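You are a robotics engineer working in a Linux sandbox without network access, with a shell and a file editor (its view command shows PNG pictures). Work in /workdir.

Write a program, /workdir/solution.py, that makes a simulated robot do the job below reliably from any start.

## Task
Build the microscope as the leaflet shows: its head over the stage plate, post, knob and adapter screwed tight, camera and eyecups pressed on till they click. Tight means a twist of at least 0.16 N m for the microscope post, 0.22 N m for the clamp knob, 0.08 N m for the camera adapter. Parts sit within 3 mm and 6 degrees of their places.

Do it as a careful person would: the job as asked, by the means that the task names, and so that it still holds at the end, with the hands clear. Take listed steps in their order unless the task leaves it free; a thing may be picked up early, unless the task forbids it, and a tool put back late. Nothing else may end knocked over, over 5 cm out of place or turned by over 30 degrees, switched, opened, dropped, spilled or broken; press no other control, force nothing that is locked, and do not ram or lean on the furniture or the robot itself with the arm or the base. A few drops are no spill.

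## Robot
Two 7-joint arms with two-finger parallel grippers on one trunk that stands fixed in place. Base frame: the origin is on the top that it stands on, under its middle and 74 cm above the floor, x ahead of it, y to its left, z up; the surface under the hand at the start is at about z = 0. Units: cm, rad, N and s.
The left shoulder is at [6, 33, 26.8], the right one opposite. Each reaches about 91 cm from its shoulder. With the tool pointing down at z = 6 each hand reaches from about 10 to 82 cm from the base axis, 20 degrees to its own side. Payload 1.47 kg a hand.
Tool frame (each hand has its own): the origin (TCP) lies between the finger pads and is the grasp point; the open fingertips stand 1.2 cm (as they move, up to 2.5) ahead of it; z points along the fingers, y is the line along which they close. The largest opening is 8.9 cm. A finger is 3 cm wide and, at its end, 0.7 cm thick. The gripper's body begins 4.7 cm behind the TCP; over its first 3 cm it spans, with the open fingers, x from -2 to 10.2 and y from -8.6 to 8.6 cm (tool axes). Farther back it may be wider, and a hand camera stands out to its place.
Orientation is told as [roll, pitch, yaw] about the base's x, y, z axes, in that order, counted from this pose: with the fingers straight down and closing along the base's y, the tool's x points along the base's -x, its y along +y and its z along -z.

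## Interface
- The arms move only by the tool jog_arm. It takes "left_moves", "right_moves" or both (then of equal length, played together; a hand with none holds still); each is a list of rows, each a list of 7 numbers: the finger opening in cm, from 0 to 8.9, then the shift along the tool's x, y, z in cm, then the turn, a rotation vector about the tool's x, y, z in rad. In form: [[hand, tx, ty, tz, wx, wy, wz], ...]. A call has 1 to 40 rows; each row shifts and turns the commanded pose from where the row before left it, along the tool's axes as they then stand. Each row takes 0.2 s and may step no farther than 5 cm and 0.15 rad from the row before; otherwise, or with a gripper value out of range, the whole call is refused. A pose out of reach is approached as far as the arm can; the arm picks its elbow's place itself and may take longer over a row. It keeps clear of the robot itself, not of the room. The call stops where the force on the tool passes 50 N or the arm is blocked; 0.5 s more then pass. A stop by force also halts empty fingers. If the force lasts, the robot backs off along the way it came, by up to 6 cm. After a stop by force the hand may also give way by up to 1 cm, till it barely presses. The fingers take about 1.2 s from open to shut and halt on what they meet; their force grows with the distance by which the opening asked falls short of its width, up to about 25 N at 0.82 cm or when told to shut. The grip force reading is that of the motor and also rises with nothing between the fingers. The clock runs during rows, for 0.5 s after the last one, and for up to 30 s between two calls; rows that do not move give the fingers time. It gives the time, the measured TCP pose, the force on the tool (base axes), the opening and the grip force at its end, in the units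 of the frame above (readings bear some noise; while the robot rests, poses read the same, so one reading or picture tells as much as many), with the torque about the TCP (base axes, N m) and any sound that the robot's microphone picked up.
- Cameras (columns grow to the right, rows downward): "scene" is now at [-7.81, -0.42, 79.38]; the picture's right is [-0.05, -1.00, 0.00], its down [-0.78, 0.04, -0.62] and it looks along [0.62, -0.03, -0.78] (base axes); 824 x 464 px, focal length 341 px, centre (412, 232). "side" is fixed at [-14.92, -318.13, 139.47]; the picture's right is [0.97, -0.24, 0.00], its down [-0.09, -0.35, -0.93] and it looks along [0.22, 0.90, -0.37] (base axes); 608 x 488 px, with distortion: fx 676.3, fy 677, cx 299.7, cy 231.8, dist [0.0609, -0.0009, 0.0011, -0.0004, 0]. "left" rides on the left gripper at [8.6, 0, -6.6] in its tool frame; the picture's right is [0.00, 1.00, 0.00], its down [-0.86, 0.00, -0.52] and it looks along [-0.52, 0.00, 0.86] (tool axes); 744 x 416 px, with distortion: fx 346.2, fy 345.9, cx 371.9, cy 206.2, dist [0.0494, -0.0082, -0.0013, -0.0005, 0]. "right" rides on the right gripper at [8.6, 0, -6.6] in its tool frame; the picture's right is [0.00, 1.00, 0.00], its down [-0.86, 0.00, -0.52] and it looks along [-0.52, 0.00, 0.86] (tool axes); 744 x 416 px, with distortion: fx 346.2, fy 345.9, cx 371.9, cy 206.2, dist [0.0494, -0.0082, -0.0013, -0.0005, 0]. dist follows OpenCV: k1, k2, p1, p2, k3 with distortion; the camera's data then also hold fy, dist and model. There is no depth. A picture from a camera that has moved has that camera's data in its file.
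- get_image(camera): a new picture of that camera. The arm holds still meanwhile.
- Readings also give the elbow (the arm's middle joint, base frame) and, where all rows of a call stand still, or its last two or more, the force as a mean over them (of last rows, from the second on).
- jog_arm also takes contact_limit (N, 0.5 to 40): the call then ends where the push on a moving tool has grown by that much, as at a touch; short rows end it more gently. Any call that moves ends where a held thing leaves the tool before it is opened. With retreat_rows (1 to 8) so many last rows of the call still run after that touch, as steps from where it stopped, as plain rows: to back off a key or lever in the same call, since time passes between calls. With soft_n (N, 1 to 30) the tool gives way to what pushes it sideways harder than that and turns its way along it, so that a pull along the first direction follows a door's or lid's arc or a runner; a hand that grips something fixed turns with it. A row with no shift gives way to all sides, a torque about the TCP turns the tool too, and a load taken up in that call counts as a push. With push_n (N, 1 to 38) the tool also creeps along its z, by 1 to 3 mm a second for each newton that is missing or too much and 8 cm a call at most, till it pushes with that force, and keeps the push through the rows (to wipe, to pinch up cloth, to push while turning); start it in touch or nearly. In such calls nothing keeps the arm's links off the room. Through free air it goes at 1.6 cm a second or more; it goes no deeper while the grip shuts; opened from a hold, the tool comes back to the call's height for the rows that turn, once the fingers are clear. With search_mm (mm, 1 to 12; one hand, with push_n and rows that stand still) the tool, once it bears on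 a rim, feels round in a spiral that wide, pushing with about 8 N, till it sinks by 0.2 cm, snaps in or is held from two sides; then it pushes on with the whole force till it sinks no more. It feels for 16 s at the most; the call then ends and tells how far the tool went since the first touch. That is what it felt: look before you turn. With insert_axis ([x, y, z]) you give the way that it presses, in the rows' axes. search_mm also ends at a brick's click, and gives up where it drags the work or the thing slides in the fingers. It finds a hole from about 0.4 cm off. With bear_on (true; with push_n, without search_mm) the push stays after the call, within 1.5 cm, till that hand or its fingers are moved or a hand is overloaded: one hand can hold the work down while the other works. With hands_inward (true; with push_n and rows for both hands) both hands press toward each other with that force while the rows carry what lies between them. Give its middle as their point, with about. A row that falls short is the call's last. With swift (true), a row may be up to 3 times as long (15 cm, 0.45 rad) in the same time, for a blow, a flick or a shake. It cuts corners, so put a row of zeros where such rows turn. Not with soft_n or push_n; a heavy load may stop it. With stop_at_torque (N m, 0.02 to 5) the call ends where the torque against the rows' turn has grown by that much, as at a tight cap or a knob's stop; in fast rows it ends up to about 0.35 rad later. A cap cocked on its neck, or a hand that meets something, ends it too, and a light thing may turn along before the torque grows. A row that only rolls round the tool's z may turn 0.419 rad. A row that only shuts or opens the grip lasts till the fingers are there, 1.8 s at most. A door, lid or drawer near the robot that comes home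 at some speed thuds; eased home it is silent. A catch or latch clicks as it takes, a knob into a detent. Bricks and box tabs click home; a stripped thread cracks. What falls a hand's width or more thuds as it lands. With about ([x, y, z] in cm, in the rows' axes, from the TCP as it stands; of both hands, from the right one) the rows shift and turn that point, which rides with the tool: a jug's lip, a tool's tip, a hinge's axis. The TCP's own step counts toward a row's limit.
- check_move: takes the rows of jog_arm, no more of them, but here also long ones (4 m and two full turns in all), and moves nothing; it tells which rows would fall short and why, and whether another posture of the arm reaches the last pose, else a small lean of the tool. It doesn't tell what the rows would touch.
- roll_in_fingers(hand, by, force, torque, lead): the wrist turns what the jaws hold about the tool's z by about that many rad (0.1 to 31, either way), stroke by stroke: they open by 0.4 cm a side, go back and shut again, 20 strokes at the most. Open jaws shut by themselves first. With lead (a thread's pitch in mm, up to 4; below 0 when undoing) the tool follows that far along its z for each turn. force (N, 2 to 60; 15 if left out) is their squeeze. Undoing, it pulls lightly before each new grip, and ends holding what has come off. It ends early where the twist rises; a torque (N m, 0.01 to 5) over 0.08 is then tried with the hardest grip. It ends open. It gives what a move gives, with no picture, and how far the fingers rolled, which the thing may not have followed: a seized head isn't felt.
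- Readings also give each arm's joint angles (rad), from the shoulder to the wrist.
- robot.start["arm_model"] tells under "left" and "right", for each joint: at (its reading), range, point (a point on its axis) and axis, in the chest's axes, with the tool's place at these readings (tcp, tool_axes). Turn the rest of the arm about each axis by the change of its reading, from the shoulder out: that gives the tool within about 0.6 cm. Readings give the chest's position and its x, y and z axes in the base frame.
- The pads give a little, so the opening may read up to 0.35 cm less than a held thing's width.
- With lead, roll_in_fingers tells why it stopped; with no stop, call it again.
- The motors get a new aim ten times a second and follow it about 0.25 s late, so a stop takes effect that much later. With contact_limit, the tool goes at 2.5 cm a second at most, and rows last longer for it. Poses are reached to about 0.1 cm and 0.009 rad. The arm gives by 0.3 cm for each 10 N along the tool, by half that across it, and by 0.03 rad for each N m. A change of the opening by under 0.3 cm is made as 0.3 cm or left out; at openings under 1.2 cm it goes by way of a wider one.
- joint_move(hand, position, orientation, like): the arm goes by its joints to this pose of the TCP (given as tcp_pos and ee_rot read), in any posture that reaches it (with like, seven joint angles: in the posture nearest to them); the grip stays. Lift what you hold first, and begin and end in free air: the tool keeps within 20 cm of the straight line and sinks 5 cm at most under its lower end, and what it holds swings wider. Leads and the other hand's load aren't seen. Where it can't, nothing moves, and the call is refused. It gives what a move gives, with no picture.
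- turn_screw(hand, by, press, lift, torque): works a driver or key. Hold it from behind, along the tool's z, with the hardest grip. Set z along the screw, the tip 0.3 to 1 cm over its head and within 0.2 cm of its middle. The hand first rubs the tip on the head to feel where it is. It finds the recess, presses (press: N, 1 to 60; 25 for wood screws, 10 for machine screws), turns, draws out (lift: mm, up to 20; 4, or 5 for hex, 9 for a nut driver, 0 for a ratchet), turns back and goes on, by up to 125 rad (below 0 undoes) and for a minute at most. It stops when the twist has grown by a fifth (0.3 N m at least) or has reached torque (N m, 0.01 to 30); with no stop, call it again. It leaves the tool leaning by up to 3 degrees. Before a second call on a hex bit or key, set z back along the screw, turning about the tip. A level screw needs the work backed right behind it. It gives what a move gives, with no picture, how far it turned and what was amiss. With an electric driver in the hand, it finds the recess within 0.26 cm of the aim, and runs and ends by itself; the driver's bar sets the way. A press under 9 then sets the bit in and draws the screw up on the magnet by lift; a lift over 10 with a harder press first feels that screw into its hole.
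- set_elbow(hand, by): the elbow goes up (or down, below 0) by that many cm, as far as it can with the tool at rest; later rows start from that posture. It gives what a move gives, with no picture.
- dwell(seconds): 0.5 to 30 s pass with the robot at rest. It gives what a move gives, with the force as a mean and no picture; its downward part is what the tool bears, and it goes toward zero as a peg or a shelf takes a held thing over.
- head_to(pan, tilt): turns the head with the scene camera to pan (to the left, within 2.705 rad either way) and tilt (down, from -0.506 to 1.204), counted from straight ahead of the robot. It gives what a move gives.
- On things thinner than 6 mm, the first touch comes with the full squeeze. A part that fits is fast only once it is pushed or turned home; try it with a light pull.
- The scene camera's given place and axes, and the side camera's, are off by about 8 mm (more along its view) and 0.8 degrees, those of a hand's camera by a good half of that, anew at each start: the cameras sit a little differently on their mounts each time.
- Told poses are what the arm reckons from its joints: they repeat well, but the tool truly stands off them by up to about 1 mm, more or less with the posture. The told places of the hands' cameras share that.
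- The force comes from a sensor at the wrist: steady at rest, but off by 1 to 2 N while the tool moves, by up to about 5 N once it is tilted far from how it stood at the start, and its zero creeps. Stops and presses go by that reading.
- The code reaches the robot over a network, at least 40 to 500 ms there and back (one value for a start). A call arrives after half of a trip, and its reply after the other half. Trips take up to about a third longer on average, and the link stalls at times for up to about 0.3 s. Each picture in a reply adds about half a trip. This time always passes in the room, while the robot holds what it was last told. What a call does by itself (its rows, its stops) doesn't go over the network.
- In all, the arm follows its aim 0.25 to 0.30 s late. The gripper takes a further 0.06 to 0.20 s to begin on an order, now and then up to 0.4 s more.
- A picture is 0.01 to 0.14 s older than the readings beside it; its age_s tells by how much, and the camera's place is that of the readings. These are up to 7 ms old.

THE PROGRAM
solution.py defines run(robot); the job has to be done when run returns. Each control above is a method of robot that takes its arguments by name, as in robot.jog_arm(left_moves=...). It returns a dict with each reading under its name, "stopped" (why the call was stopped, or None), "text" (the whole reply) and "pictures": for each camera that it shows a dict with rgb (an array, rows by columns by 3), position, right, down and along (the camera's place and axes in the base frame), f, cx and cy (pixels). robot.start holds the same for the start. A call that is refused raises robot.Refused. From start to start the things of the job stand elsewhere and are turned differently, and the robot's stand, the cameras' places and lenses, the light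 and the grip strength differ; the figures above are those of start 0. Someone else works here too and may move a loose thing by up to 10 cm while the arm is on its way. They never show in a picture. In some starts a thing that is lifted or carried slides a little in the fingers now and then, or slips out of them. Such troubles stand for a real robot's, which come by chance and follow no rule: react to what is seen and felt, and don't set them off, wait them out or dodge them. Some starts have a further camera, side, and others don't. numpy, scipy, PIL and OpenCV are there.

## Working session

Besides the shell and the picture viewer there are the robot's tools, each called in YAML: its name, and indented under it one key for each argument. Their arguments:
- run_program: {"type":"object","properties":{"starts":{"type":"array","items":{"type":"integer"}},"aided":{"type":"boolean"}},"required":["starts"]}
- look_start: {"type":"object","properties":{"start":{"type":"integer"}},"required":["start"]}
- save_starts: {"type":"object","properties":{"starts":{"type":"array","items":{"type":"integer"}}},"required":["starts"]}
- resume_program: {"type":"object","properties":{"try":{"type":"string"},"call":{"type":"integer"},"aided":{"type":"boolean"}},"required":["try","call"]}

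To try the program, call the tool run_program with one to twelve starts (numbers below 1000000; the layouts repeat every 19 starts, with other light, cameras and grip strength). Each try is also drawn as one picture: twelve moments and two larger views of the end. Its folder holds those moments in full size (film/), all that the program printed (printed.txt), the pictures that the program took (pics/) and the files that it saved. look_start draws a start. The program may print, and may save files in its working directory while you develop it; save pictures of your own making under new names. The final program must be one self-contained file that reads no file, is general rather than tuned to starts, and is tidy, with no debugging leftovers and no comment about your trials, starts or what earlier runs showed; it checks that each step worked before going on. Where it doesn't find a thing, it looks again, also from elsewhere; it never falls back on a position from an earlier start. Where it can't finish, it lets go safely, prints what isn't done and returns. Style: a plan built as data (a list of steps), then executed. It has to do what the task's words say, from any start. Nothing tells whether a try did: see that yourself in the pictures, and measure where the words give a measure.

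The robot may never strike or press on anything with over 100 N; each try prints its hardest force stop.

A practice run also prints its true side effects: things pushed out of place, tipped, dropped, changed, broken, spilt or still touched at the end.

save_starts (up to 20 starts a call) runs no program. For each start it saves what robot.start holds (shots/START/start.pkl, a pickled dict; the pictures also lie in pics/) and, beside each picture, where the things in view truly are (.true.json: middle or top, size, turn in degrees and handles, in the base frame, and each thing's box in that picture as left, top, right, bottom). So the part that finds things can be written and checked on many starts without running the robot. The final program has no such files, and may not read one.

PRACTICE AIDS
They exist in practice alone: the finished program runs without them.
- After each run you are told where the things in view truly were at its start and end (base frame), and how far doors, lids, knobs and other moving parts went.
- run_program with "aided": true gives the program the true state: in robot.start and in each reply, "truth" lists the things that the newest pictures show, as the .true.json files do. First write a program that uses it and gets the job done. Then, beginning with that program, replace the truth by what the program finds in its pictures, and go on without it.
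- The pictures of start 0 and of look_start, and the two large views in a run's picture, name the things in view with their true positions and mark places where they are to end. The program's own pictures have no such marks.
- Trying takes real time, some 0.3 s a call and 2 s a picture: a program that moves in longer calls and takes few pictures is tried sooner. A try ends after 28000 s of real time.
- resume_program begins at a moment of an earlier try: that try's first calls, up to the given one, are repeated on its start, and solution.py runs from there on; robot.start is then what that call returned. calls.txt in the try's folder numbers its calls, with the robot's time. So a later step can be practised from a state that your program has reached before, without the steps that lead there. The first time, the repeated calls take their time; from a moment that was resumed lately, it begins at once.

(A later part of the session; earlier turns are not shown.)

```bash
cd /workdir && ls && wc -l src/* dev/* 2>/dev/null | tail -40
```

```text
build.py
dev
pics
runs
shots
solution.py
src
start0
tools.py
    21 dev/cam0.py
    54 dev/env.py
    80 dev/geo.py
    22 dev/geo1.py
    18 dev/geo2.py
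    45 dev/geo3.py
    18 dev/geo4.py
    15 dev/geo5.py
    42 dev/kin0.py
    34 dev/lib0.py
    25 dev/main_survey.py
    21 dev/mock.py
     0 dev/mounts0.pkl
    44 dev/rec.py
    13 dev/t1.py
    15 dev/t2.py
    10 dev/t3.py
    16 dev/t4.py
    15 dev/t5.py
    12 dev/t6.py
     6 dev/t7.py
    35 dev/t8.py
     4 dev/v1.py
    10 dev/v2.py
    11 dev/v3.py
     6 dev/world0.pkl
     5 dev/world1.pkl
     2 dev/world10.pkl
     3 dev/world11.pkl
     5 dev/world13.pkl
     1 dev/world14.pkl
     6 dev/world2.pkl
    11 dev/world3.pkl
     8 dev/world4.pkl
     0 dev/world5.pkl
     4 dev/world6.pkl
     5 dev/world7.pkl
     5 dev/world8.pkl
     6 dev/world9.pkl
  2180 total
```

```bash
cd /workdir && cat runs/009_start23/notes.txt | head -100; cat src/a_geometry.py src/b_parts.py
```

```text
[34] == stage plate t 57.20
[34] way stage plate left 0 2.84 None
[36] refit stage plate [-0.11 -0.01 -0.09] tilt [-0.01 -0.    1.  ] 0.58
[39] refit stage plate [ 0.06 -0.01  0.04] tilt [-0.02 -0.    1.  ] 0.60
[40] descent None [0.02 0.06 0.03]
[41] width 5.77 [ 0.2  0.  -0.2]
[45] load stage plate [-0.07  0.01  0.03] [-0.  0.  0.] 0.52
[45] microscope [-0.01  0.02  0.05] -0.00 0.59
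[45] == stage plate hover t 85.70
[47] insert stopped in row 6 (left hand): the force on the tool changed by as much as was asked; the commanded pose now lies on the row's line, as far along as the tool got [ 0.02 -0.02 -0.01] [-0.4 -0.1  0.5]
[53] microscope [ 0.04 -0.02  0.  ] 0.00 0.65
[53] seated stage plate [ 0.05 -0.   -0.03] [ 0.    0.01 -0.  ] 0.64
[53] == left lamp t 96.70
[53] Traceback (most recent call last): /   File "solution.py", line 1531, in run /     try: _run(r) /          ~~~~^^^ /   File "solution.py", line 1488, in run /     job.install(step) /     ~~~~~~~~~~~^^^^^^ /   File "solution.py", line 1440, in install /     hand = self.fetch(step, goal, lead) /   File "solution.py", line 1420, in fetch /     thing, hand, grip, stop = self.choose_way(things, goal, lead, lambda grip: grip.axial or step.join != 'screw') /                               ~~~~~~~~~~~~~~~^^^^^^^^^^^^^^^^^^^^^^^^^^^^^^^^^^^^^^^^^^^^^^^^^^^^^^^^^^^^^^^^^^^^^ /   File "solution.py", line 1365, in choose_way /     raise Trouble(f'there is no way to carry the {thing.kind}') / <run_path>.Trouble: there is no way to carry the lamp / 
"""Builds the stereo microscope that the leaflet shows, step by step.

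Every part has a solid model. The models are fitted to the edges in the hand cameras' pictures, and the
same solids keep the arms clear of things. Lengths are in cm, angles in rad, poses are 4x4 matrices.
"""
import math
from dataclasses import dataclass
from functools import cache

import cv2
import numpy as np
from scipy.sparse.csgraph import shortest_path
from scipy.spatial.transform import Rotation

# ---------------------------------------------------------------- geometry

PI = math.pi
X, Y, Z = np.eye(3)
TOOL_DOWN = np.diag([-1.0, 1.0, -1.0])


def unit(v):
    v = np.asarray(v, float)
    return v / np.maximum(np.linalg.norm(v, axis=-1, keepdims=True), 1e-12)


def spin(vector):
    return Rotation.from_rotvec(vector).as_matrix()


def spin_vector(matrix):
    return Rotation.from_matrix(matrix).as_rotvec()


def angle_between(a, b):
    return math.acos(float(np.clip(unit(a) @ unit(b), -1, 1)))


def wrapped(angle):
    return (angle + PI) % (2 * PI) - PI


def pose(at=(0, 0, 0), axes=None):
    T = np.eye(4)
    T[:3, 3] = at
    if axes is not None:
        T[:3, :3] = axes
    return T


def turned(vector):
    return pose(axes=spin(vector))


def shifted(T, by):
    return pose(by) @ T


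def inverse(T):
    return pose(-T[:3, :3].T @ T[:3, 3], T[:3, :3].T)


def apply(T, points):
    return np.asarray(points, float) @ T[:3, :3].T + T[:3, 3]


def yaw_of(T):
    return math.atan2(T[1, 0], T[0, 0])


def swing(a, b):
    """The shortest turn that takes direction a to direction b."""
    axis = np.cross(a, b)
    if np.linalg.norm(axis) < 1e-9:
        axis = np.cross(a, X if abs(unit(a)[0]) < 0.9 else Y)
    return spin(unit(axis) * angle_between(a, b))


def between(A, B, share):
    turn = spin_vector(A[:3, :3].T @ B[:3, :3])
    return pose(A[:3, 3] + share * (B[:3, 3] - A[:3, 3]), A[:3, :3] @ spin(share * turn))


def gap(A, B):
    """Distance and angle between two poses."""
    return np.linalg.norm(A[:3, 3] - B[:3, 3]), np.linalg.norm(spin_vector(A[:3, :3].T @ B[:3, :3]))


class Solid:
    """A prism along its own z whose section is a rounded rectangle; hollow where it has a wall."""

    def __init__(self, colour, T, half, corner=0.0, wall=0.0):
        self.colour, self.T, self.half, self.corner, self.wall = colour, T, np.array(half, float), corner, wall
        self.back = inverse(T)
        count = 36 if corner else 4
        angles = np.arange(count) * 2 * PI / count
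        self.normals = np.c_[np.cos(angles), np.sin(angles)]
        self.offsets = np.abs(self.normals) @ (self.half[:2] - corner) + corner

    def outline(self, inset=0.0):
        """The section's corners; corner i lies between side i and side i + 1."""
        sides = np.stack([self.normals, np.roll(self.normals, -1, 0)], 1)
        offsets = np.stack([self.offsets, np.roll(self.offsets, -1)], 1) - inset
        return np.linalg.solve(sides, offsets[..., None])[..., 0]

    def distance(self, points):
        p = np.abs(apply(self.back, points))
        q = p[..., :2] - (self.half[:2] - self.corner)
        side = np.linalg.norm(np.maximum(q, 0), axis=-1) + np.minimum(q.max(-1), 0) - self.corner
        if self.wall:
            side = np.maximum(side, -side - self.wall)
        end = p[..., 2] - self.half[2]
        return np.hypot(np.maximum(side, 0), np.maximum(end, 0)) + np.minimum(np.maximum(side, end), 0)

    def hit(self, eye, rays):
        """How far along each ray the solid is met (inf for a miss), and its outward normal there."""
        o, d = apply(self.back, eye), rays @ self.back[:3, :3].T
        rate = d[:, :2] @ self.normals.T
        rate[np.abs(rate) < 1e-9] = 1e-9
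        rise = np.where(np.abs(d[:, 2]) < 1e-9, 1e-9, d[:, 2])
        faces = np.c_[self.normals, np.zeros(len(self.normals))]

        def span(inset):
            t = (self.offsets - inset - self.normals @ o[:2]) / rate
            enter, leave = np.where(rate < 0, t, -np.inf), np.where(rate > 0, t, np.inf)
            return enter.max(1), leave.min(1), faces[enter.argmax(1)], -faces[leave.argmin(1)]

        enter, leave, normal, _ = span(0.0)
        ends = (np.array([[-1.0], [1.0]]) * self.half[2] - o[2]) / rise
        normal = np.where((ends.min(0) > enter)[:, None], -np.sign(rise)[:, None] * Z, normal)
        enter, leave = np.maximum(enter, ends.min(0)), np.minimum(leave, ends.max(0))
        if self.wall:
            bore_enter, bore_leave, _, bore_normal = span(self.wall)
            hollow = (bore_enter < enter) & (enter < bore_leave)
            enter, normal = np.where(hollow, bore_leave, enter), np.where(hollow[:, None], bore_normal, normal)
        return np.where((enter < leave) & (enter > 0), enter, np.inf), normal @ self.T[:3, :3].T

    def edges(self, eye, spacing):
        """Points on the rims, creases and outlines that an eye may see, and the edges' directions."""
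        starts, ends = [], []
        for inset in (0.0, self.wall) if self.wall else (0.0,):
            ring = self.outline(inset)
            for z in (-self.half[2], self.half[2]):
                rim = np.c_[ring, np.full(len(ring), z)]
                starts.append(rim)
                ends.append(np.roll(rim, -1, 0))
        ring = self.outline()
        if self.corner:
            facing = self.normals @ apply(self.back, eye)[:2] > self.offsets
            ring = ring[facing != np.roll(facing, -1)]
        starts.append(np.c_[ring, np.full(len(ring), -self.half[2])])
        ends.append(np.c_[ring, np.full(len(ring), self.half[2])])
        starts, steps = np.vstack(starts), np.vstack(ends) - np.vstack(starts)
        reach = np.r_[0, np.cumsum(np.linalg.norm(steps, axis=1))]
        marks = np.arange(spacing / 2, reach[-1], spacing)
        i = np.searchsorted(reach, marks) - 1
        points = starts[i] + steps[i] * ((marks - reach[i]) / (reach[i + 1] - reach[i]))[:, None]
        return apply(self.T, points), unit(steps[i]) @ self.T[:3, :3].T

    def moved(self, T):
        return Solid(self.colour, T @ self.T, self.half, self.corner, self.wall)

    def filled(self):
        return Solid(self.colour, self.T, self.half, self.corner)


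def block(colour, x, y, z, corner=0.0, wall=0.0, T=np.eye(4)):
    """A solid between the limits x, y and z of the frame T."""
    limits = np.array([x, y, z], float)
    return Solid(colour, T @ pose(limits.mean(1)), (limits[:, 1] - limits[:, 0]) / 2, corner, wall)


def rod(colour, start, end, radius, bore=0.0):
    """A round solid; start and end are points, or heights on the z axis."""
    start, end = (np.array(p, float) if np.ndim(p) else p * Z for p in (start, end))
    half = (radius, radius, np.linalg.norm(end - start) / 2)
    return Solid(colour, pose((start + end) / 2, swing(Z, end - start)), half, radius, radius - bore if bore else 0.0)


def first_hit(solids, eye, rays):
    """Depth, normal and index of the nearest solid along each ray (index -1 for none)."""
    depth, normal, index = np.full(len(rays), np.inf), np.zeros((len(rays), 3)), np.full(len(rays), -1)
    for i, solid in enumerate(solids):
        to = solid.T[:3, 3] - eye
        near = np.flatnonzero(to @ to - (rays @ to) ** 2 <= solid.half @ solid.half)
        if len(near):
            t, n = solid.hit(eye, rays[near])
            nearer = t < depth[near]
            near = near[nearer]
            depth[near], normal[near], index[near] = t[nearer], n[nearer], i
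    return depth, normal, index


# ---------------------------------------------------------------- the kit

MAT_TOP, MAT_HALF = 0.7, np.array([14.5, 32.0])
BASE_TOP, STUD_X, STAGE_X, SOCKET_Y = 1.6, -7.8, 0.6, 6.4
BRIDGE = pose((3.37, 0, 7.36), spin(Y * PI / 4))
TUBE_Y, TUBE_END = 3.1, 4.87
HOLDERS = ((10.6, -21.5), (10.6, -26.8))
EASEL_FACE = pose((9.2, 0, 0), spin(-Y * 0.47))


def socket(x, y, z):
    return [block('black', (x - a, x + a), (y - b, y + b), (z, z + 1.4)) for a, b in ((0.75, 1.02), (1.02, 0.75))]


# Each model stands on its own z = 0, the way up that it has in the finished microscope.
MODELS = {
    'mat': [block('green', (-14.5, 14.5), (-32, 32), (0, MAT_TOP), 1.0)],
    'fixtures': [*(s for x, y in HOLDERS for s in socket(x, y, MAT_TOP)),
                 *(block('black', (x - 0.45, x + 0.45), (11.3, 15.0), (MAT_TOP, 1.15)) for x in (-6.0, 6.1)),
                 *(block('black', (x - 0.45, x + 0.45), (y, y + 0.5), (MAT_TOP, 1.9))
                   for x in (-6.0, 6.1) for y in (11.3, 14.5))],
    'leaflet': [block('white', (-0.2, 0), (-21, 21), (0, 29.7), T=EASEL_FACE)],
    'base': [block('white', (-11, 11), (-8.5, 8.5), (0, BASE_TOP), 2.25),
             rod('metal', (STUD_X, 0, BASE_TOP), (STUD_X, 0, BASE_TOP + 1.15), 0.45),
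             rod('white', (STAGE_X, 0, BASE_TOP), (STAGE_X, 0, BASE_TOP + 0.3), 3.45, 3.05),
             *socket(STAGE_X, SOCKET_Y, BASE_TOP), *socket(STAGE_X, -SOCKET_Y, BASE_TOP)],
    'stage plate': [rod('black', 0, 0.8, 2.9)],
    'lamp': [block('black', (-0.585, 0.585), (-0.585, 0.585), (0, 3.4)), rod('metal', 3.4, 6.05, 0.25),
             rod('metal', 6.05, (0.55, 0, 7.1), 0.25), rod('metal', (0.55, 0, 7.1), (1.1, 0, 7.3), 0.25),
             rod('blue', (1.44, 0, 6.89), (2.45, 0, 5.65), 0.84)],
    'post': [rod('metal', 0, 16.65, 1.245), rod('metal', 16.65, 18.05, 0.35)],
    'sleeve': [rod('black', 0, 11.0, 1.67, 1.33)],
    'focus arm': [rod('white', 0, 6.0, 1.97, 1.38), block('white', (1.56, 4.98), (-1.9, 1.9), (0, 6.0)),
                  *(rod('black', (3.25, s * 1.9, 3.3), (3.25, s * 3.63, 3.3), 1.6) for s in (-1, 1)),
                  rod('white', (8.42, 0, 0), (8.42, 0, 1.8), 3.39, 2.68)],
    'knob': [rod('red', 0, 1.82, 1.78)],
    'head': [rod('black', 0, 4.0, 2.51), block('white', (-3.4, 3.4), (-2.9, 2.9), (4.0, 8.8), 0.5),
             rod('metal', 8.8, 9.6, 1.08), rod('black', 9.6, 9.61, 0.78),
             block('white', (-1.8, 1.8), (-4.8, 4.8), (-1.5, 1.5), 0.8, T=BRIDGE),
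             *(rod('black', *apply(BRIDGE, [(0, y, 1.5), (0, y, TUBE_END)]), 1.52, 1.18) for y in (-TUBE_Y, TUBE_Y))],
    'adapter': [rod('metal', 0, 2.9, 1.7), rod('metal', 2.9, 3.78, 0.92), rod('black', 3.78, 3.79, 0.69)],
    'camera': [rod('blue', 0, 3.68, 1.97), rod('black', 3.68, 3.8, 1.49)],
    'eyepiece': [rod('metal', 0, 1.8, 1.1), rod('black', 1.8, 3.35, 1.54), rod('white', 3.35, 3.7, 1.54),
                 rod('black', 3.7, 4.37, 1.54), rod('black', 4.37, 4.99, 1.24), rod('blue', 4.99, 5.0, 1.0)],
    'eyecup': [rod('black', 0, 1.47, 1.72, 1.33), rod('metal', 1.47, 1.48, 1.72, 1.33)],
}
ROUND = {'stage plate', 'post', 'sleeve', 'knob', 'adapter', 'camera', 'eyepiece', 'eyecup'}


@cache
def hull_points(kind):
    """The corners of a model's solids."""
    return np.vstack([apply(s.T, np.c_[s.outline(), np.full(len(s.normals), z * s.half[2])])
                      for s in MODELS[kind] for z in (-1, 1)])


@dataclass(eq=False)
class Thing:
    """A thing on the bench with its pose, as last seen."""
    kind: str
    T: np.ndarray
    built: bool = False

    def solids(self):
        return [s.moved(self.T) for s in MODELS[self.kind]]

    def middle(self):
        points = hull_points(self.kind)
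        return apply(self.T, (points.min(0) + points.max(0)) / 2)
```

```bash
cd /workdir && cat src/c_vision.py src/d_arms.py
```

```text
# ---------------------------------------------------------------- vision

COLOURS = ('black', 'white', 'blue', 'red', 'metal', 'green')
BLACK, WHITE, BLUE, RED, METAL, GREEN = range(len(COLOURS))


def ramp(value, low, high):
    return np.clip((value - low) / (high - low), 0, 1)


class View:
    """One picture with its camera. `mount` corrects the camera's told pose; `white` is its reading of white."""

    def __init__(self, picture, mount=np.eye(4), white=(180.0, 180.0, 180.0)):
        u, _, v = np.linalg.svd(np.array([picture['right'], picture['down'], picture['along']], float).T)
        self.told = pose(picture['position'], u @ v)
        self.focal = np.array([picture['f'], picture.get('fy', picture['f'])], float)
        self.centre = np.array([picture['cx'], picture['cy']], float)
        self.distortion = np.array(picture.get('dist', [0.0] * 5), float)
        self.raw = np.asarray(picture['rgb'])[..., :3]
        self.size = np.array(self.raw.shape[1::-1])
        self.tool, self.screens = None, []
        self.set_mount(mount)
        self.set_white(white)

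    def set_mount(self, mount):
        self.T = self.told @ mount
        self.eye = self.T[:3, 3]

    def set_white(self, white):
        self.rgb = cv2.GaussianBlur(self.raw.astype(np.float32), (0, 0), 0.6) / np.float32(white)
        r, g, b = cv2.split(cv2.GaussianBlur(self.rgb, (0, 0), 0.7))
        light = (r + g + b) / 3
        green = ramp((g - np.maximum(r, b)) / (g + 0.1), 0.07, 0.17)
        blue = ramp((b - np.maximum(r, g)) / (b + 0.1), 0.10, 0.22)
        red = ramp((r - np.maximum(g, b)) / (r + 0.1), 0.2, 0.35)
        grey = (1 - green) * (1 - blue) * (1 - red)
        sand = ramp((r + g - 2 * b) / (r + g + 0.2), 0.035, 0.07)
        black = grey * (1 - ramp(light, 0.33, 0.48)) * (1 - sand * ramp(light, 0.15, 0.3))
        white = grey * ramp(light, 0.25, 0.45) * (1 - sand)
        metal = ramp(light, 0.1, 0.25) * (1 - blue) * (1 - red) * (1 - 0.7 * green) * (1 - 0.7 * sand)
        self.colour = np.stack([black, white, blue, red, metal, green])

    def project(self, points, T=None):
        p = apply(inverse(self.T if T is None else T), points)
        depth = np.maximum(p[..., 2], 1e-3)
        x, y = np.clip(p[..., 0] / depth, -1.6, 1.6), np.clip(p[..., 1] / depth, -1.6, 1.6)
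        k1, k2, p1, p2, k3 = self.distortion
        rr = x * x + y * y
        gain = 1 + rr * (k1 + rr * (k2 + rr * k3))
        bent = [x * gain + 2 * p1 * x * y + p2 * (rr + 2 * x * x), y * gain + p1 * (rr + 2 * y * y) + 2 * p2 * x * y]
        return np.stack(bent, -1) * self.focal + self.centre

    def rays(self, pixels):
        K = np.array([[self.focal[0], 0, self.centre[0]], [0, self.focal[1], self.centre[1]], [0, 0, 1]])
        flat = cv2.undistortPoints(np.asarray(pixels, float).reshape(-1, 1, 2), K, self.distortion).reshape(-1, 2)
        return unit(np.c_[flat, np.ones(len(flat))]) @ self.T[:3, :3].T

    def on_level(self, pixels, z):
        rays = self.rays(pixels)
        return self.eye + rays * ((z - self.eye[2]) / rays[:, 2])[:, None]

    def inside(self, pixels, margin=3):
        return ((pixels > margin) & (pixels < self.size - 1 - margin)).all(-1)

    def read(self, image, pixels):
        """Interpolated values of an image at a two-dimensional array of pixels."""
        grid = pixels.astype(np.float32) - np.float32(0.5)
        return cv2.remap(image, grid[..., 0], grid[..., 1], cv2.INTER_LINEAR, borderMode=cv2.BORDER_REPLICATE)


class Outline:
    """The edges of a model at pose T that one view can see, with the colour due on each side (-1: background)."""

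    def __init__(self, view, solids, T, others=(), pitch=3.0):
        self.view = view
        eye = apply(inverse(T), view.eye)
        pixel = np.linalg.norm(eye) / view.focal[0]
        found = [s.edges(eye, pitch * pixel) for s in solids]
        points, along = (np.vstack([f[k] for f in found]) for k in (0, 1))
        owner = np.concatenate([np.full(len(f[0]), i) for i, f in enumerate(found)])
        depth, rays = np.linalg.norm(points - eye, axis=1), unit(points - eye)
        across = unit(np.cross(rays, along))
        keep = view.inside(view.project(apply(T, points))) & (np.abs((rays * along).sum(1)) < 0.97)
        colours = np.array([COLOURS.index(s.colour) for s in solids] + [-1])
        screens = [s.moved(inverse(T)) for s in [*view.screens, *others]]
        sides = []
        for sign in (-1, 1):
            sides.append(first_hit(solids, eye, unit(rays + sign * across * 0.7 / view.focal[0])))
            keep &= first_hit(screens, eye, unit(rays + sign * across * 3.0 / view.focal[0]))[0] > depth - 0.3
        (t0, n0, i0), (t1, n1, i1) = sides
        keep &= np.maximum(t0, t1) > depth - 0.1
        keep &= (i0 == owner) | (i1 == owner)
        same = colours[i0] == colours[i1]
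        keep &= ~same | ((n0 * n1).sum(1) < 0.8)
        self.points, self.across, self.owner = points[keep], across[keep], owner[keep]
        self.sides = np.c_[colours[i0], colours[i1]][keep]
        self.trust = np.where(same, 0.4, 1.0)[keep]

    def locate(self, T, camera=None):
        """The edge points' pixels and the unit normals there."""
        at = self.view.project(apply(T, self.points), camera)
        return at, unit(self.view.project(apply(T, self.points + 0.01 * self.across), camera) - at)

    def profile(self, T, reach):
        """Steps along each normal, the contrast there, and how well an edge there suits the model (0 to 1)."""
        view = self.view
        self.at, self.normal = self.locate(T)
        steps = np.arange(-reach - 2, reach + 2.1, 0.5)
        line = self.at[:, None] + steps[:, None] * self.normal[:, None]
        sideways = (self.normal[:, ::-1] * [1, -1])[:, None]
        rgb = sum(view.read(view.rgb, line + k * sideways) for k in (-1, 0, 1)) / 3
        rise = rgb[:, 6:-2] - rgb[:, 2:-6]
        contrast = np.sqrt((rise ** 2).mean(-1))
        light = np.minimum(rgb[:, 8:].mean(-1), rgb[:, :-8].mean(-1))
        suits = 1 - np.exp(-np.maximum(contrast - 0.008, 0) / (0.025 + 0.07 * light))
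        shares = {c: view.read(view.colour[c], line) for c in np.unique(self.sides) if c >= 0}
        for side, (own, other) in enumerate(((slice(None, -8), slice(8, None)), (slice(8, None), slice(None, -8)))):
            for c, share in shares.items():
                rows = self.sides[:, side] == c
                suits[rows] *= 0.2 + 0.8 * share[rows, own]
                rows &= self.sides[:, 1 - side] != c
                if c == BLACK:
                    suits[rows] *= np.where(rise[rows].mean(-1) * (1 - 2 * side) > 0, 1.0, 0.2)
                if c != METAL:
                    suits[rows] *= 1 - 0.6 * share[rows, other]
        return steps[4:-4], contrast, suits

    def search(self, T, reach):
        """Finds up to three likely edges within `reach` pixels of each point."""
        steps, contrast, suits = self.profile(T, reach + 0.5)
        before, middle, after = contrast[:, :-2], contrast[:, 1:-1], contrast[:, 2:]
        worth = np.where((middle >= before) & (middle > after), suits[:, 1:-1], 0)
        offset = steps[1:-1] + 0.25 * (before - after) / np.minimum(before - 2 * middle + after, -1e-6)
        best = np.argsort(-worth, 1)[:, :3]
        self.offsets, self.worth = np.take_along_axis(offset, best, 1), np.take_along_axis(worth, best, 1)

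    def slip(self, T, camera=None):
        """How far each point has moved along its normal since the search."""
        return ((self.view.project(apply(T, self.points), camera) - self.at) * self.normal).sum(1)

    def match(self, slip, spread):
        """Each point's miss from its likeliest edge, and the weight that it deserves."""
        miss = self.offsets - slip[:, None]
        weight = self.worth * np.exp(-0.5 * (miss / spread) ** 2)
        best = weight.argmax(1)[:, None]
        return np.take_along_axis(miss, best, 1)[:, 0], np.take_along_axis(weight, best, 1)[:, 0] * self.trust


def nudged(T, by):
    """T shifted by by[:3] and turned by by[3:], in its own axes."""
    return T @ pose(by[:3], spin(by[3:]))


def settle(outlines, slips, spread, prior, start=None):
    """The parameters for which slips(parameters), a list with one array an outline, meets the found edges.

    `prior` holds the parameters' likely sizes. Returns them with their covariance.
    """
    count = len(prior)
    values = np.zeros(count) if start is None else start
    base = slips(values)
    jacobian = np.stack([np.concatenate(slips(values + 1e-4 * e)) - np.concatenate(base) for e in np.eye(count)], 1) / 1e-4
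    for _ in range(5):
        miss, weight = map(np.concatenate, zip(*(o.match(s, spread) for o, s in zip(outlines, slips(values)))))
        weighted = jacobian.T * weight
        information = weighted @ jacobian + np.diag(1 / prior ** 2)
        values = values + np.linalg.solve(information, weighted @ miss - values / prior ** 2)
    return values, np.linalg.inv(information)


def outlines_of(views, solids, T, others=()):
    return [o for o in (Outline(view, solids, T, others) for view in views) if len(o.points) >= 12]


def support(outlines, slips):
    """The share of the model's visible edges that lie on edges in the pictures; small solids count for more."""
    owner = np.concatenate([o.owner for o in outlines])
    matched = np.bincount(owner, np.concatenate([o.match(slip, 1.0)[1] for o, slip in zip(outlines, slips)]))
    due = np.bincount(owner, np.concatenate([o.trust for o in outlines]))
    return (matched / np.sqrt(due + 3)).sum() / (1 + (due / np.sqrt(due + 3)).sum())


def fit(views, solids, T, prior, others=(), reaches=(6, 3, 2)):
    """Moves a model from pose T until its edges meet those in the views.

    `prior` tells how far T may be off: along and about the axes of T, or as a 6 x n matrix whose columns are
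    the motions that are free. Returns the pose and its support.
    """
    freedom = np.diag(prior) if np.ndim(prior) == 1 else np.asarray(prior)
    values, strength = np.zeros(freedom.shape[1]), 0.0
    for reach in reaches:
        now = nudged(T, freedom @ values)
        outlines = outlines_of(views, solids, now, others)
        if not outlines:
            return now, 0.0
        for outline in outlines:
            outline.search(now, reach)

        def slips(trial):
            return [o.slip(nudged(T, freedom @ trial)) for o in outlines]

        values, _ = settle(outlines, slips, max(0.7, reach / 2.5), np.full(len(values), 0.5), values)
        strength = support(outlines, slips(values))
    return nudged(T, freedom @ values), strength


class Chart:
    """The colours of several views laid onto level planes over a piece of the bench, to seek models in."""

    def __init__(self, views, low, high, cell=0.25, ground=lambda xy: 0.0):
        self.views, self.low, self.cell = views, np.array(low, float), cell
        self.grid = np.stack(np.meshgrid(*(np.arange(a, b, cell) for a, b in zip(low, high)), indexing='ij'), -1)
        self.ground = np.broadcast_to(ground(self.grid), self.grid.shape[:2])
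        self.masks, self.levels = [self.unscreened(view) for view in views], {}

    @staticmethod
    def unscreened(view):
        u, v = np.meshgrid(np.arange(2, view.size[0], 4), np.arange(2, view.size[1], 4))
        free = first_hit(view.screens, view.eye, view.rays(np.stack([u, v], -1)))[2].reshape(u.shape) < 0
        return cv2.resize(cv2.erode(free.astype(np.float32), np.ones((3, 3))), tuple(view.size))

    def level(self, z):
        """Each colour's share at height z over the ground; where no view sees, all are zero."""
        if z not in self.levels:
            points = np.dstack([self.grid, self.ground + z])
            total, count = np.zeros((len(COLOURS), *self.ground.shape), np.float32), 0.05
            for view, mask in zip(self.views, self.masks):
                pixels = view.project(points)
                sharpness = (25 / np.linalg.norm(points - view.eye, axis=-1)) ** 3
                weight = (view.inside(pixels) * view.read(mask, pixels) * sharpness).astype(np.float32)
                total += np.stack([view.read(share, pixels) for share in view.colour]) * weight
                count = count + weight
            self.levels[z] = total / count
        return self.levels[z]

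    def probes(self, solids):
        """Points on a model's top with their colours, and points around it that should lack them."""
        corners = np.vstack([s.T[:3, 3] + sign * np.abs(s.T[:3, :3]) @ s.half for s in solids for sign in (-1, 1)])
        low, high = corners.min(0)[:2], corners.max(0)[:2]
        pitch = max(0.22, math.sqrt(np.prod(high - low)) / 16)
        flat = np.stack(np.meshgrid(*(np.arange(a - 3 * pitch, b + 3 * pitch, pitch) for a, b in zip(low, high))), -1)
        flat = flat.reshape(-1, 2)
        depth, _, index = first_hit(solids, 1e4 * Z, unit(np.c_[flat, np.full(len(flat), -1e4)]))
        on = index >= 0
        apart = np.linalg.norm(flat[:, None] - flat[on], axis=-1)
        nearest = np.flatnonzero(on)[apart.argmin(1)]
        around = (apart.min(1) > 1.3 * pitch) & (apart.min(1) < 3.1 * pitch)
        colours = np.array([COLOURS.index(s.colour) for s in solids])[index[nearest]]
        weights = np.where(on, 1 / np.sqrt(np.bincount(index[on]) + 1)[index[nearest]], 0)
        weights = weights / weights.sum() - 0.6 * around / around.sum()
        used = weights != 0
        return flat[used], np.round(2 * (1e4 - depth[nearest]))[used] / 2, colours[used], weights[used]

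    def seek(self, solids, yaws=(0.0,), count=4, apart=2.0, allowed=True):
        """The likeliest places of a model that rests on the ground, as (score, pose)."""
        flat, heights, colours, weights = self.probes(solids)
        pad = int(np.linalg.norm(flat, axis=1).max() / self.cell) + 2
        rows, columns = self.ground.shape
        padded = {key: np.pad(self.level(key[0])[key[1]], pad) for key in set(zip(heights, colours))}
        best, best_yaw = np.full((rows, columns), -1.0), np.zeros((rows, columns))
        for yaw in yaws:
            score = np.zeros((rows, columns), np.float32)
            cells = np.round(flat @ spin(Z * yaw)[:2, :2].T / self.cell).astype(int) + pad
            for (i, j), z, colour, weight in zip(cells, heights, colours, weights):
                score += np.float32(weight) * padded[z, colour][i:i + rows, j:j + columns]
            best_yaw[score > best] = yaw
            best = np.maximum(best, score)
        best, found = np.where(allowed, best, -1), []
        for _ in range(count):
            cell = np.unravel_index(best.argmax(), best.shape)
            found.append((best[cell], pose((*self.grid[cell], self.ground[cell]), spin(Z * best_yaw[cell]))))
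            best[np.linalg.norm(self.grid - self.grid[cell], axis=-1) < apart] = -1
        return found

# ---------------------------------------------------------------- arms and hands

CAMERA_MOUNT = pose((8.6, 0, -6.6), np.array([[0, 1, 0], [-0.8556, 0, -0.5176], [-0.5176, 0, 0.8556]]).T)
WIDE_OPEN = 8.9
ARM_ROOM = 1.0


class Trouble(Exception):
    """A move or a check did not come out as it should."""


class Dropped(Trouble):
    """The held part has left the fingers."""


def fingertip(opening):
    """How far the fingertips stand ahead of the TCP; they swing on links 5.5 cm long."""
    return math.sqrt(5.5 ** 2 - (opening / 2 - 0.893) ** 2) - 3.0


def finger_solids(opening):
    """What the fingers hide from their own camera, in the tool's frame."""
    tip, half = fingertip(opening), opening / 2
    return [block('black', (-1.55, 1.55), sorted((s * (half - 0.03), s * (half + thick))), (tip - back, tip - front))
            for s in (-1, 1) for thick, front, back in ((0.75, -0.05, 1.3), (1.35, 1.2, 3.6), (3.0, 3.6, 7.0))]


def gripper_balls(opening):
    """Rows of x, y, z and radius that fill the gripper, in the tool's frame."""
    tip, half = fingertip(opening), opening / 2
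    balls = [(9.1, 0, -7.9, 2.0), (6.6, 0, -10.1, 0.8), (5, 0, -11.2, 0.8), (0, 0, -6.7, 2.1), (0, 0, -17, 4.0)]
    for s in (-1, 1):
        balls += [(x, s * (half + 0.33), tip - back, 0.33)
                  for x in np.linspace(-1.2, 1.2, 5) for back in (0.3, 0.9, 1.5, 2.2, 2.9, 3.5)]
        balls += [(x, s * (half + 0.7), tip - back, 0.6) for x in (-0.8, 0, 0.8) for back in (1.8, 2.7, 3.6)]
        balls += [(x, s * (half + 1.1), tip - back, 0.9) for x in (-0.7, 0.7) for back in (4.4, 5.8)]
        balls += [(0, s * (half + out), tip - back, 1.0) for out, back in ((2.1, 5.4), (3.1, 6.3), (4.2, 7.1))]
        balls += [(x, s * y, -5.4, 0.85) for x in (-1.2, 1.2) for y in (0.7, 2.3, 4.0)]
        balls += [(0, s * 3, -6.8, 2.2), (0, s * 2.2, -10, 3.1), (0, s * 1.5, -13.5, 3.8), (0, s * 4.2, -16.8, 1.3),
                  (-4.3, s * 0.9, -9.7, 2.3)]
    return np.array(balls)


@cache
def model_balls(kind):
    """Small balls on a model's rims and along its solids."""
    balls = []
    for s in MODELS[kind]:
        radius = min(0.4, s.half.min())
        if radius > 0.05:
            ring = s.outline(radius)[::3 if s.corner else 1]
            for z in np.linspace(-1, 1, 2 + int(s.half[2])) * (s.half[2] - radius):
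                balls.append(np.c_[apply(s.T, np.c_[ring, np.full(len(ring), z)]), np.full(len(ring), radius)])
    return np.vstack(balls)


def carried(balls, poses):
    """The balls' middles for each of the poses."""
    return np.einsum('nij,mj->nmi', poses[:, :3, :3], balls[:, :3]) + poses[:, None, :3, 3]


def clearance(solids, points, radii, enough=4.0):
    """For each row of balls, the smallest gap to any solid, or `enough` if that is less."""
    gaps = np.full(points.shape[:2], enough)
    for solid in solids:
        reach = np.abs(solid.T[:3, :3]) @ solid.half + enough
        near = (np.abs(points - solid.T[:3, 3]) - radii[:, None] < reach).all(-1)
        if near.any():
            gaps[near] = np.minimum(gaps[near], solid.distance(points[near]) - np.broadcast_to(radii, near.shape)[near])
    return gaps.min(1)


class Arm:
    """The kinematics and the bulk of one arm."""

    def __init__(self, start, side):
        model = start['arm_model'][side]
        chest = pose(start['chest position'], np.array(start['chest axes']).T)
        self.at, self.limits = np.array(model['at']), np.array(model['range'])
        self.points, self.axes = apply(chest, model['point']), unit(np.array(model['axis']) @ chest[:3, :3].T)
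        self.rest = chest @ pose(model['tcp'], np.array(model['tool_axes']).T)
        self.cross = np.array([np.cross(axis, np.eye(3)).T for axis in self.axes])
        P, A, down = self.points, self.axes, self.rest[:3, 2]
        upper, fore = unit(P[2] - P[1]), A[4] * np.sign(A[4] @ (P[4] - P[3]))
        runs = [(0, P[1] - 22 * Z, P[1], 6.3), (1, P[1] - 8 * A[1], P[1] + 4 * A[1], 5.8),
                (1, P[1] - 7 * A[1], P[1] + 14 * upper, 5.5), (2, P[1] + 14 * upper, P[1] + 21 * upper, 5.3),
                (2, P[3] - 6 * A[3], P[3] + 6 * A[3], 5.5), (3, P[4] - 33 * fore - 5 * A[3], P[4] - 26 * fore, 5.5),
                (3, P[4] - 26 * fore, P[4] - 14 * fore, 4.8), (4, P[4] - 13 * fore, P[4] - 6 * fore - 5.5 * A[5], 4.4),
                (4, P[4] - 6 * A[5], P[4] + A[5], 4.4), (5, P[4], P[6] - 9.7 * down, 4.5),
                (5, P[6] - 11 * down, P[6] - 4 * down, 4.3)]
        balls = [(link, *(a + share * (b - a)), radius) for link, a, b, radius in runs for share in (0, 0.33, 0.67, 1)]
        self.links, self.balls = np.array(balls)[:, 0].astype(int), np.array(balls)[:, 1:]

    def frames(self, joints):
        """How each link has moved from its pose at the start, for each row of joint angles."""
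        turn = (np.atleast_2d(joints) - self.at)[..., None, None]
        own = np.tile(np.eye(4), (len(turn), 7, 1, 1))
        own[..., :3, :3] += np.sin(turn) * self.cross + (1 - np.cos(turn)) * (self.cross @ self.cross)
        own[..., :3, 3] = self.points - np.einsum('nkij,kj->nki', own[..., :3, :3], self.points)
        for k in range(1, 7):
            own[:, k] = own[:, k - 1] @ own[:, k]
        return own

    def tools(self, joints):
        return self.frames(joints)[:, 6] @ self.rest

    def bulk(self, joints):
        frames = self.frames(joints)[:, self.links]
        return np.einsum('nmij,mj->nmi', frames[..., :3, :3], self.balls[:, :3]) + frames[..., :3, 3]

    def solve(self, tools, seeds=None):
        """Joint angles with the elbow up for each tool pose, and whether they reach it."""
        if seeds is None:
            wrist = tools[:, :3, 3] - 22 * tools[:, :3, 2] - self.points[1]
            joints = np.tile([0, 0.3, 0, 1.6, 0, 1.2, 0], (len(tools), 1))
            joints[:, 0] = np.arctan2(wrist[:, 1], wrist[:, 0]) * np.sign(self.axes[0, 2])
            now = self.tools(joints)[:, :3, :3]
            twist = now.transpose(0, 2, 1) @ tools[:, :3, :3]
            roll = np.arctan2(twist[:, 1, 0] - twist[:, 0, 1], twist[:, 0, 0] + twist[:, 1, 1])
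            joints[:, 6] = roll * np.sign(self.axes[6] @ self.rest[:3, 2])
        else:
            joints = np.array(np.broadcast_to(seeds, (len(tools), 7)))
        error, busy = np.zeros(len(tools)), np.arange(len(tools))
        for _ in range(30):
            frames = self.frames(joints[busy])
            now = frames[:, 6] @ self.rest
            axes = np.einsum('nkij,kj->nki', frames[..., :3, :3], self.axes)
            points = np.einsum('nkij,kj->nki', frames[..., :3, :3], self.points) + frames[..., :3, 3]
            jacobian = np.concatenate([np.cross(axes, now[:, None, :3, 3] - points) / 20, axes], 2)
            jacobian[:, 2] = 0
            miss = np.c_[(tools[busy, :3, 3] - now[:, :3, 3]) / 20,
                         spin_vector(tools[busy, :3, :3] @ now[:, :3, :3].transpose(0, 2, 1))]
            normal = jacobian.transpose(0, 2, 1) @ jacobian + 1e-3 * np.eye(6)
            step = (jacobian @ np.linalg.solve(normal, miss[..., None]))[..., 0]
            joints[busy] += step / np.maximum(1, np.abs(step).max(1, keepdims=True) / 0.5)
            joints[busy, 3] = np.clip(joints[busy, 3], 0.55, 2.9)
            error[busy] = np.linalg.norm(miss, axis=1)
            busy = busy[error[busy] > 2e-4]
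            if not len(busy):
                break
        if seeds is None:
            joints[:, [4, 6]] = wrapped(joints[:, [4, 6]])
        within = ((joints > self.limits[:, 0] + 0.08) & (joints < self.limits[:, 1] - 0.08)).all(1)
        return joints, within & (error < 2e-3)


class Hand:
    """One arm's gripper and camera. `readings` is shared by both hands and holds the robot's latest reply."""

    def __init__(self, robot, side, readings):
        self.robot, self.side, self.readings = robot, side, readings
        self.arm = Arm(robot.start, side)
        self.outward = 1 if side == 'left' else -1
        self.mount, self.white = np.eye(4), np.full(3, 180.0)
        self.correction = np.eye(4)
        self.opening = WIDE_OPEN
        self.load, self.grip = None, None

    def reading(self, name):
        return np.array(self.readings[f'{self.side}_{name}'], float)

    @property
    def joints(self):
        return self.reading('joint angles')

    @property
    def width(self):
        return float(np.clip(self.reading('grip_width'), 0, WIDE_OPEN))

    @property
    def told(self):
        return pose(self.reading('tcp_pos'), Rotation.from_euler('xyz', self.reading('ee_rot')).as_matrix() @ TOOL_DOWN)

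    @property
    def T(self):
        """The tool's pose in the frame that this hand's camera measures in."""
        return self.correction @ self.told

    def call(self, control, **arguments):
        try:
            reply = getattr(self.robot, control)(**arguments)
        except self.robot.Refused as refusal:
            raise Trouble(f'{control} was refused: {refusal}') from refusal
        self.readings.update(reply)
        return reply

    def look(self):
        picture = self.robot.get_image(camera=self.side)['pictures'][self.side]
        view = View(picture, self.mount, self.white)
        view.tool = view.told @ inverse(CAMERA_MOUNT)
        view.screens = [s.moved(view.tool) for s in finger_solids(self.width)]
        self.correction = view.tool @ inverse(self.told)
        return view

    def rows(self, way, stride=2.5, here=None):
        """The rows of jog_arm that take the tool straight through the poses of `way`."""
        rows, here = [], self.T if here is None else here
        for goal in way:
            distance, angle = gap(here, goal)
            count = max(1, math.ceil(max(distance / stride, angle / min(0.12, 0.1 * stride))))
            stops = [between(here, goal, k / count) for k in range(count + 1)]
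            for a, b in zip(stops, stops[1:]):
                step = inverse(a) @ b
                rows.append([self.opening, *map(float, step[:3, 3]), *map(float, spin_vector(step[:3, :3]))])
            here = goal
        return rows

    def jog(self, rows, **options):
        """Plays rows; returns why they were stopped, or None."""
        for first in range(0, len(rows), 40):
            stopped = self.call('jog_arm', **{f'{self.side}_moves': rows[first:first + 40]}, **options)['stopped']
            if stopped:
                return stopped
        return None

    def move(self, *way, stride=2.5, **options):
        return self.jog(self.rows(way, stride), **options)

    def still(self, count=1):
        return [[self.opening, 0, 0, 0, 0, 0, 0]] * count

    def set_opening(self, opening):
        self.opening = float(opening)
        self.jog(self.still())

    def swing_to(self, joints):
        """Goes by the joints to a posture; returns why it was stopped, or None."""
        tool = self.arm.tools(joints)[0]
        angles = Rotation.from_matrix(tool[:3, :3] @ TOOL_DOWN).as_euler('xyz')
        self.correction = np.eye(4)
        return self.call('joint_move', hand=self.side, position=tool[:3, 3].tolist(), orientation=angles.tolist(),
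                         like=[float(q) for q in joints])['stopped']
```

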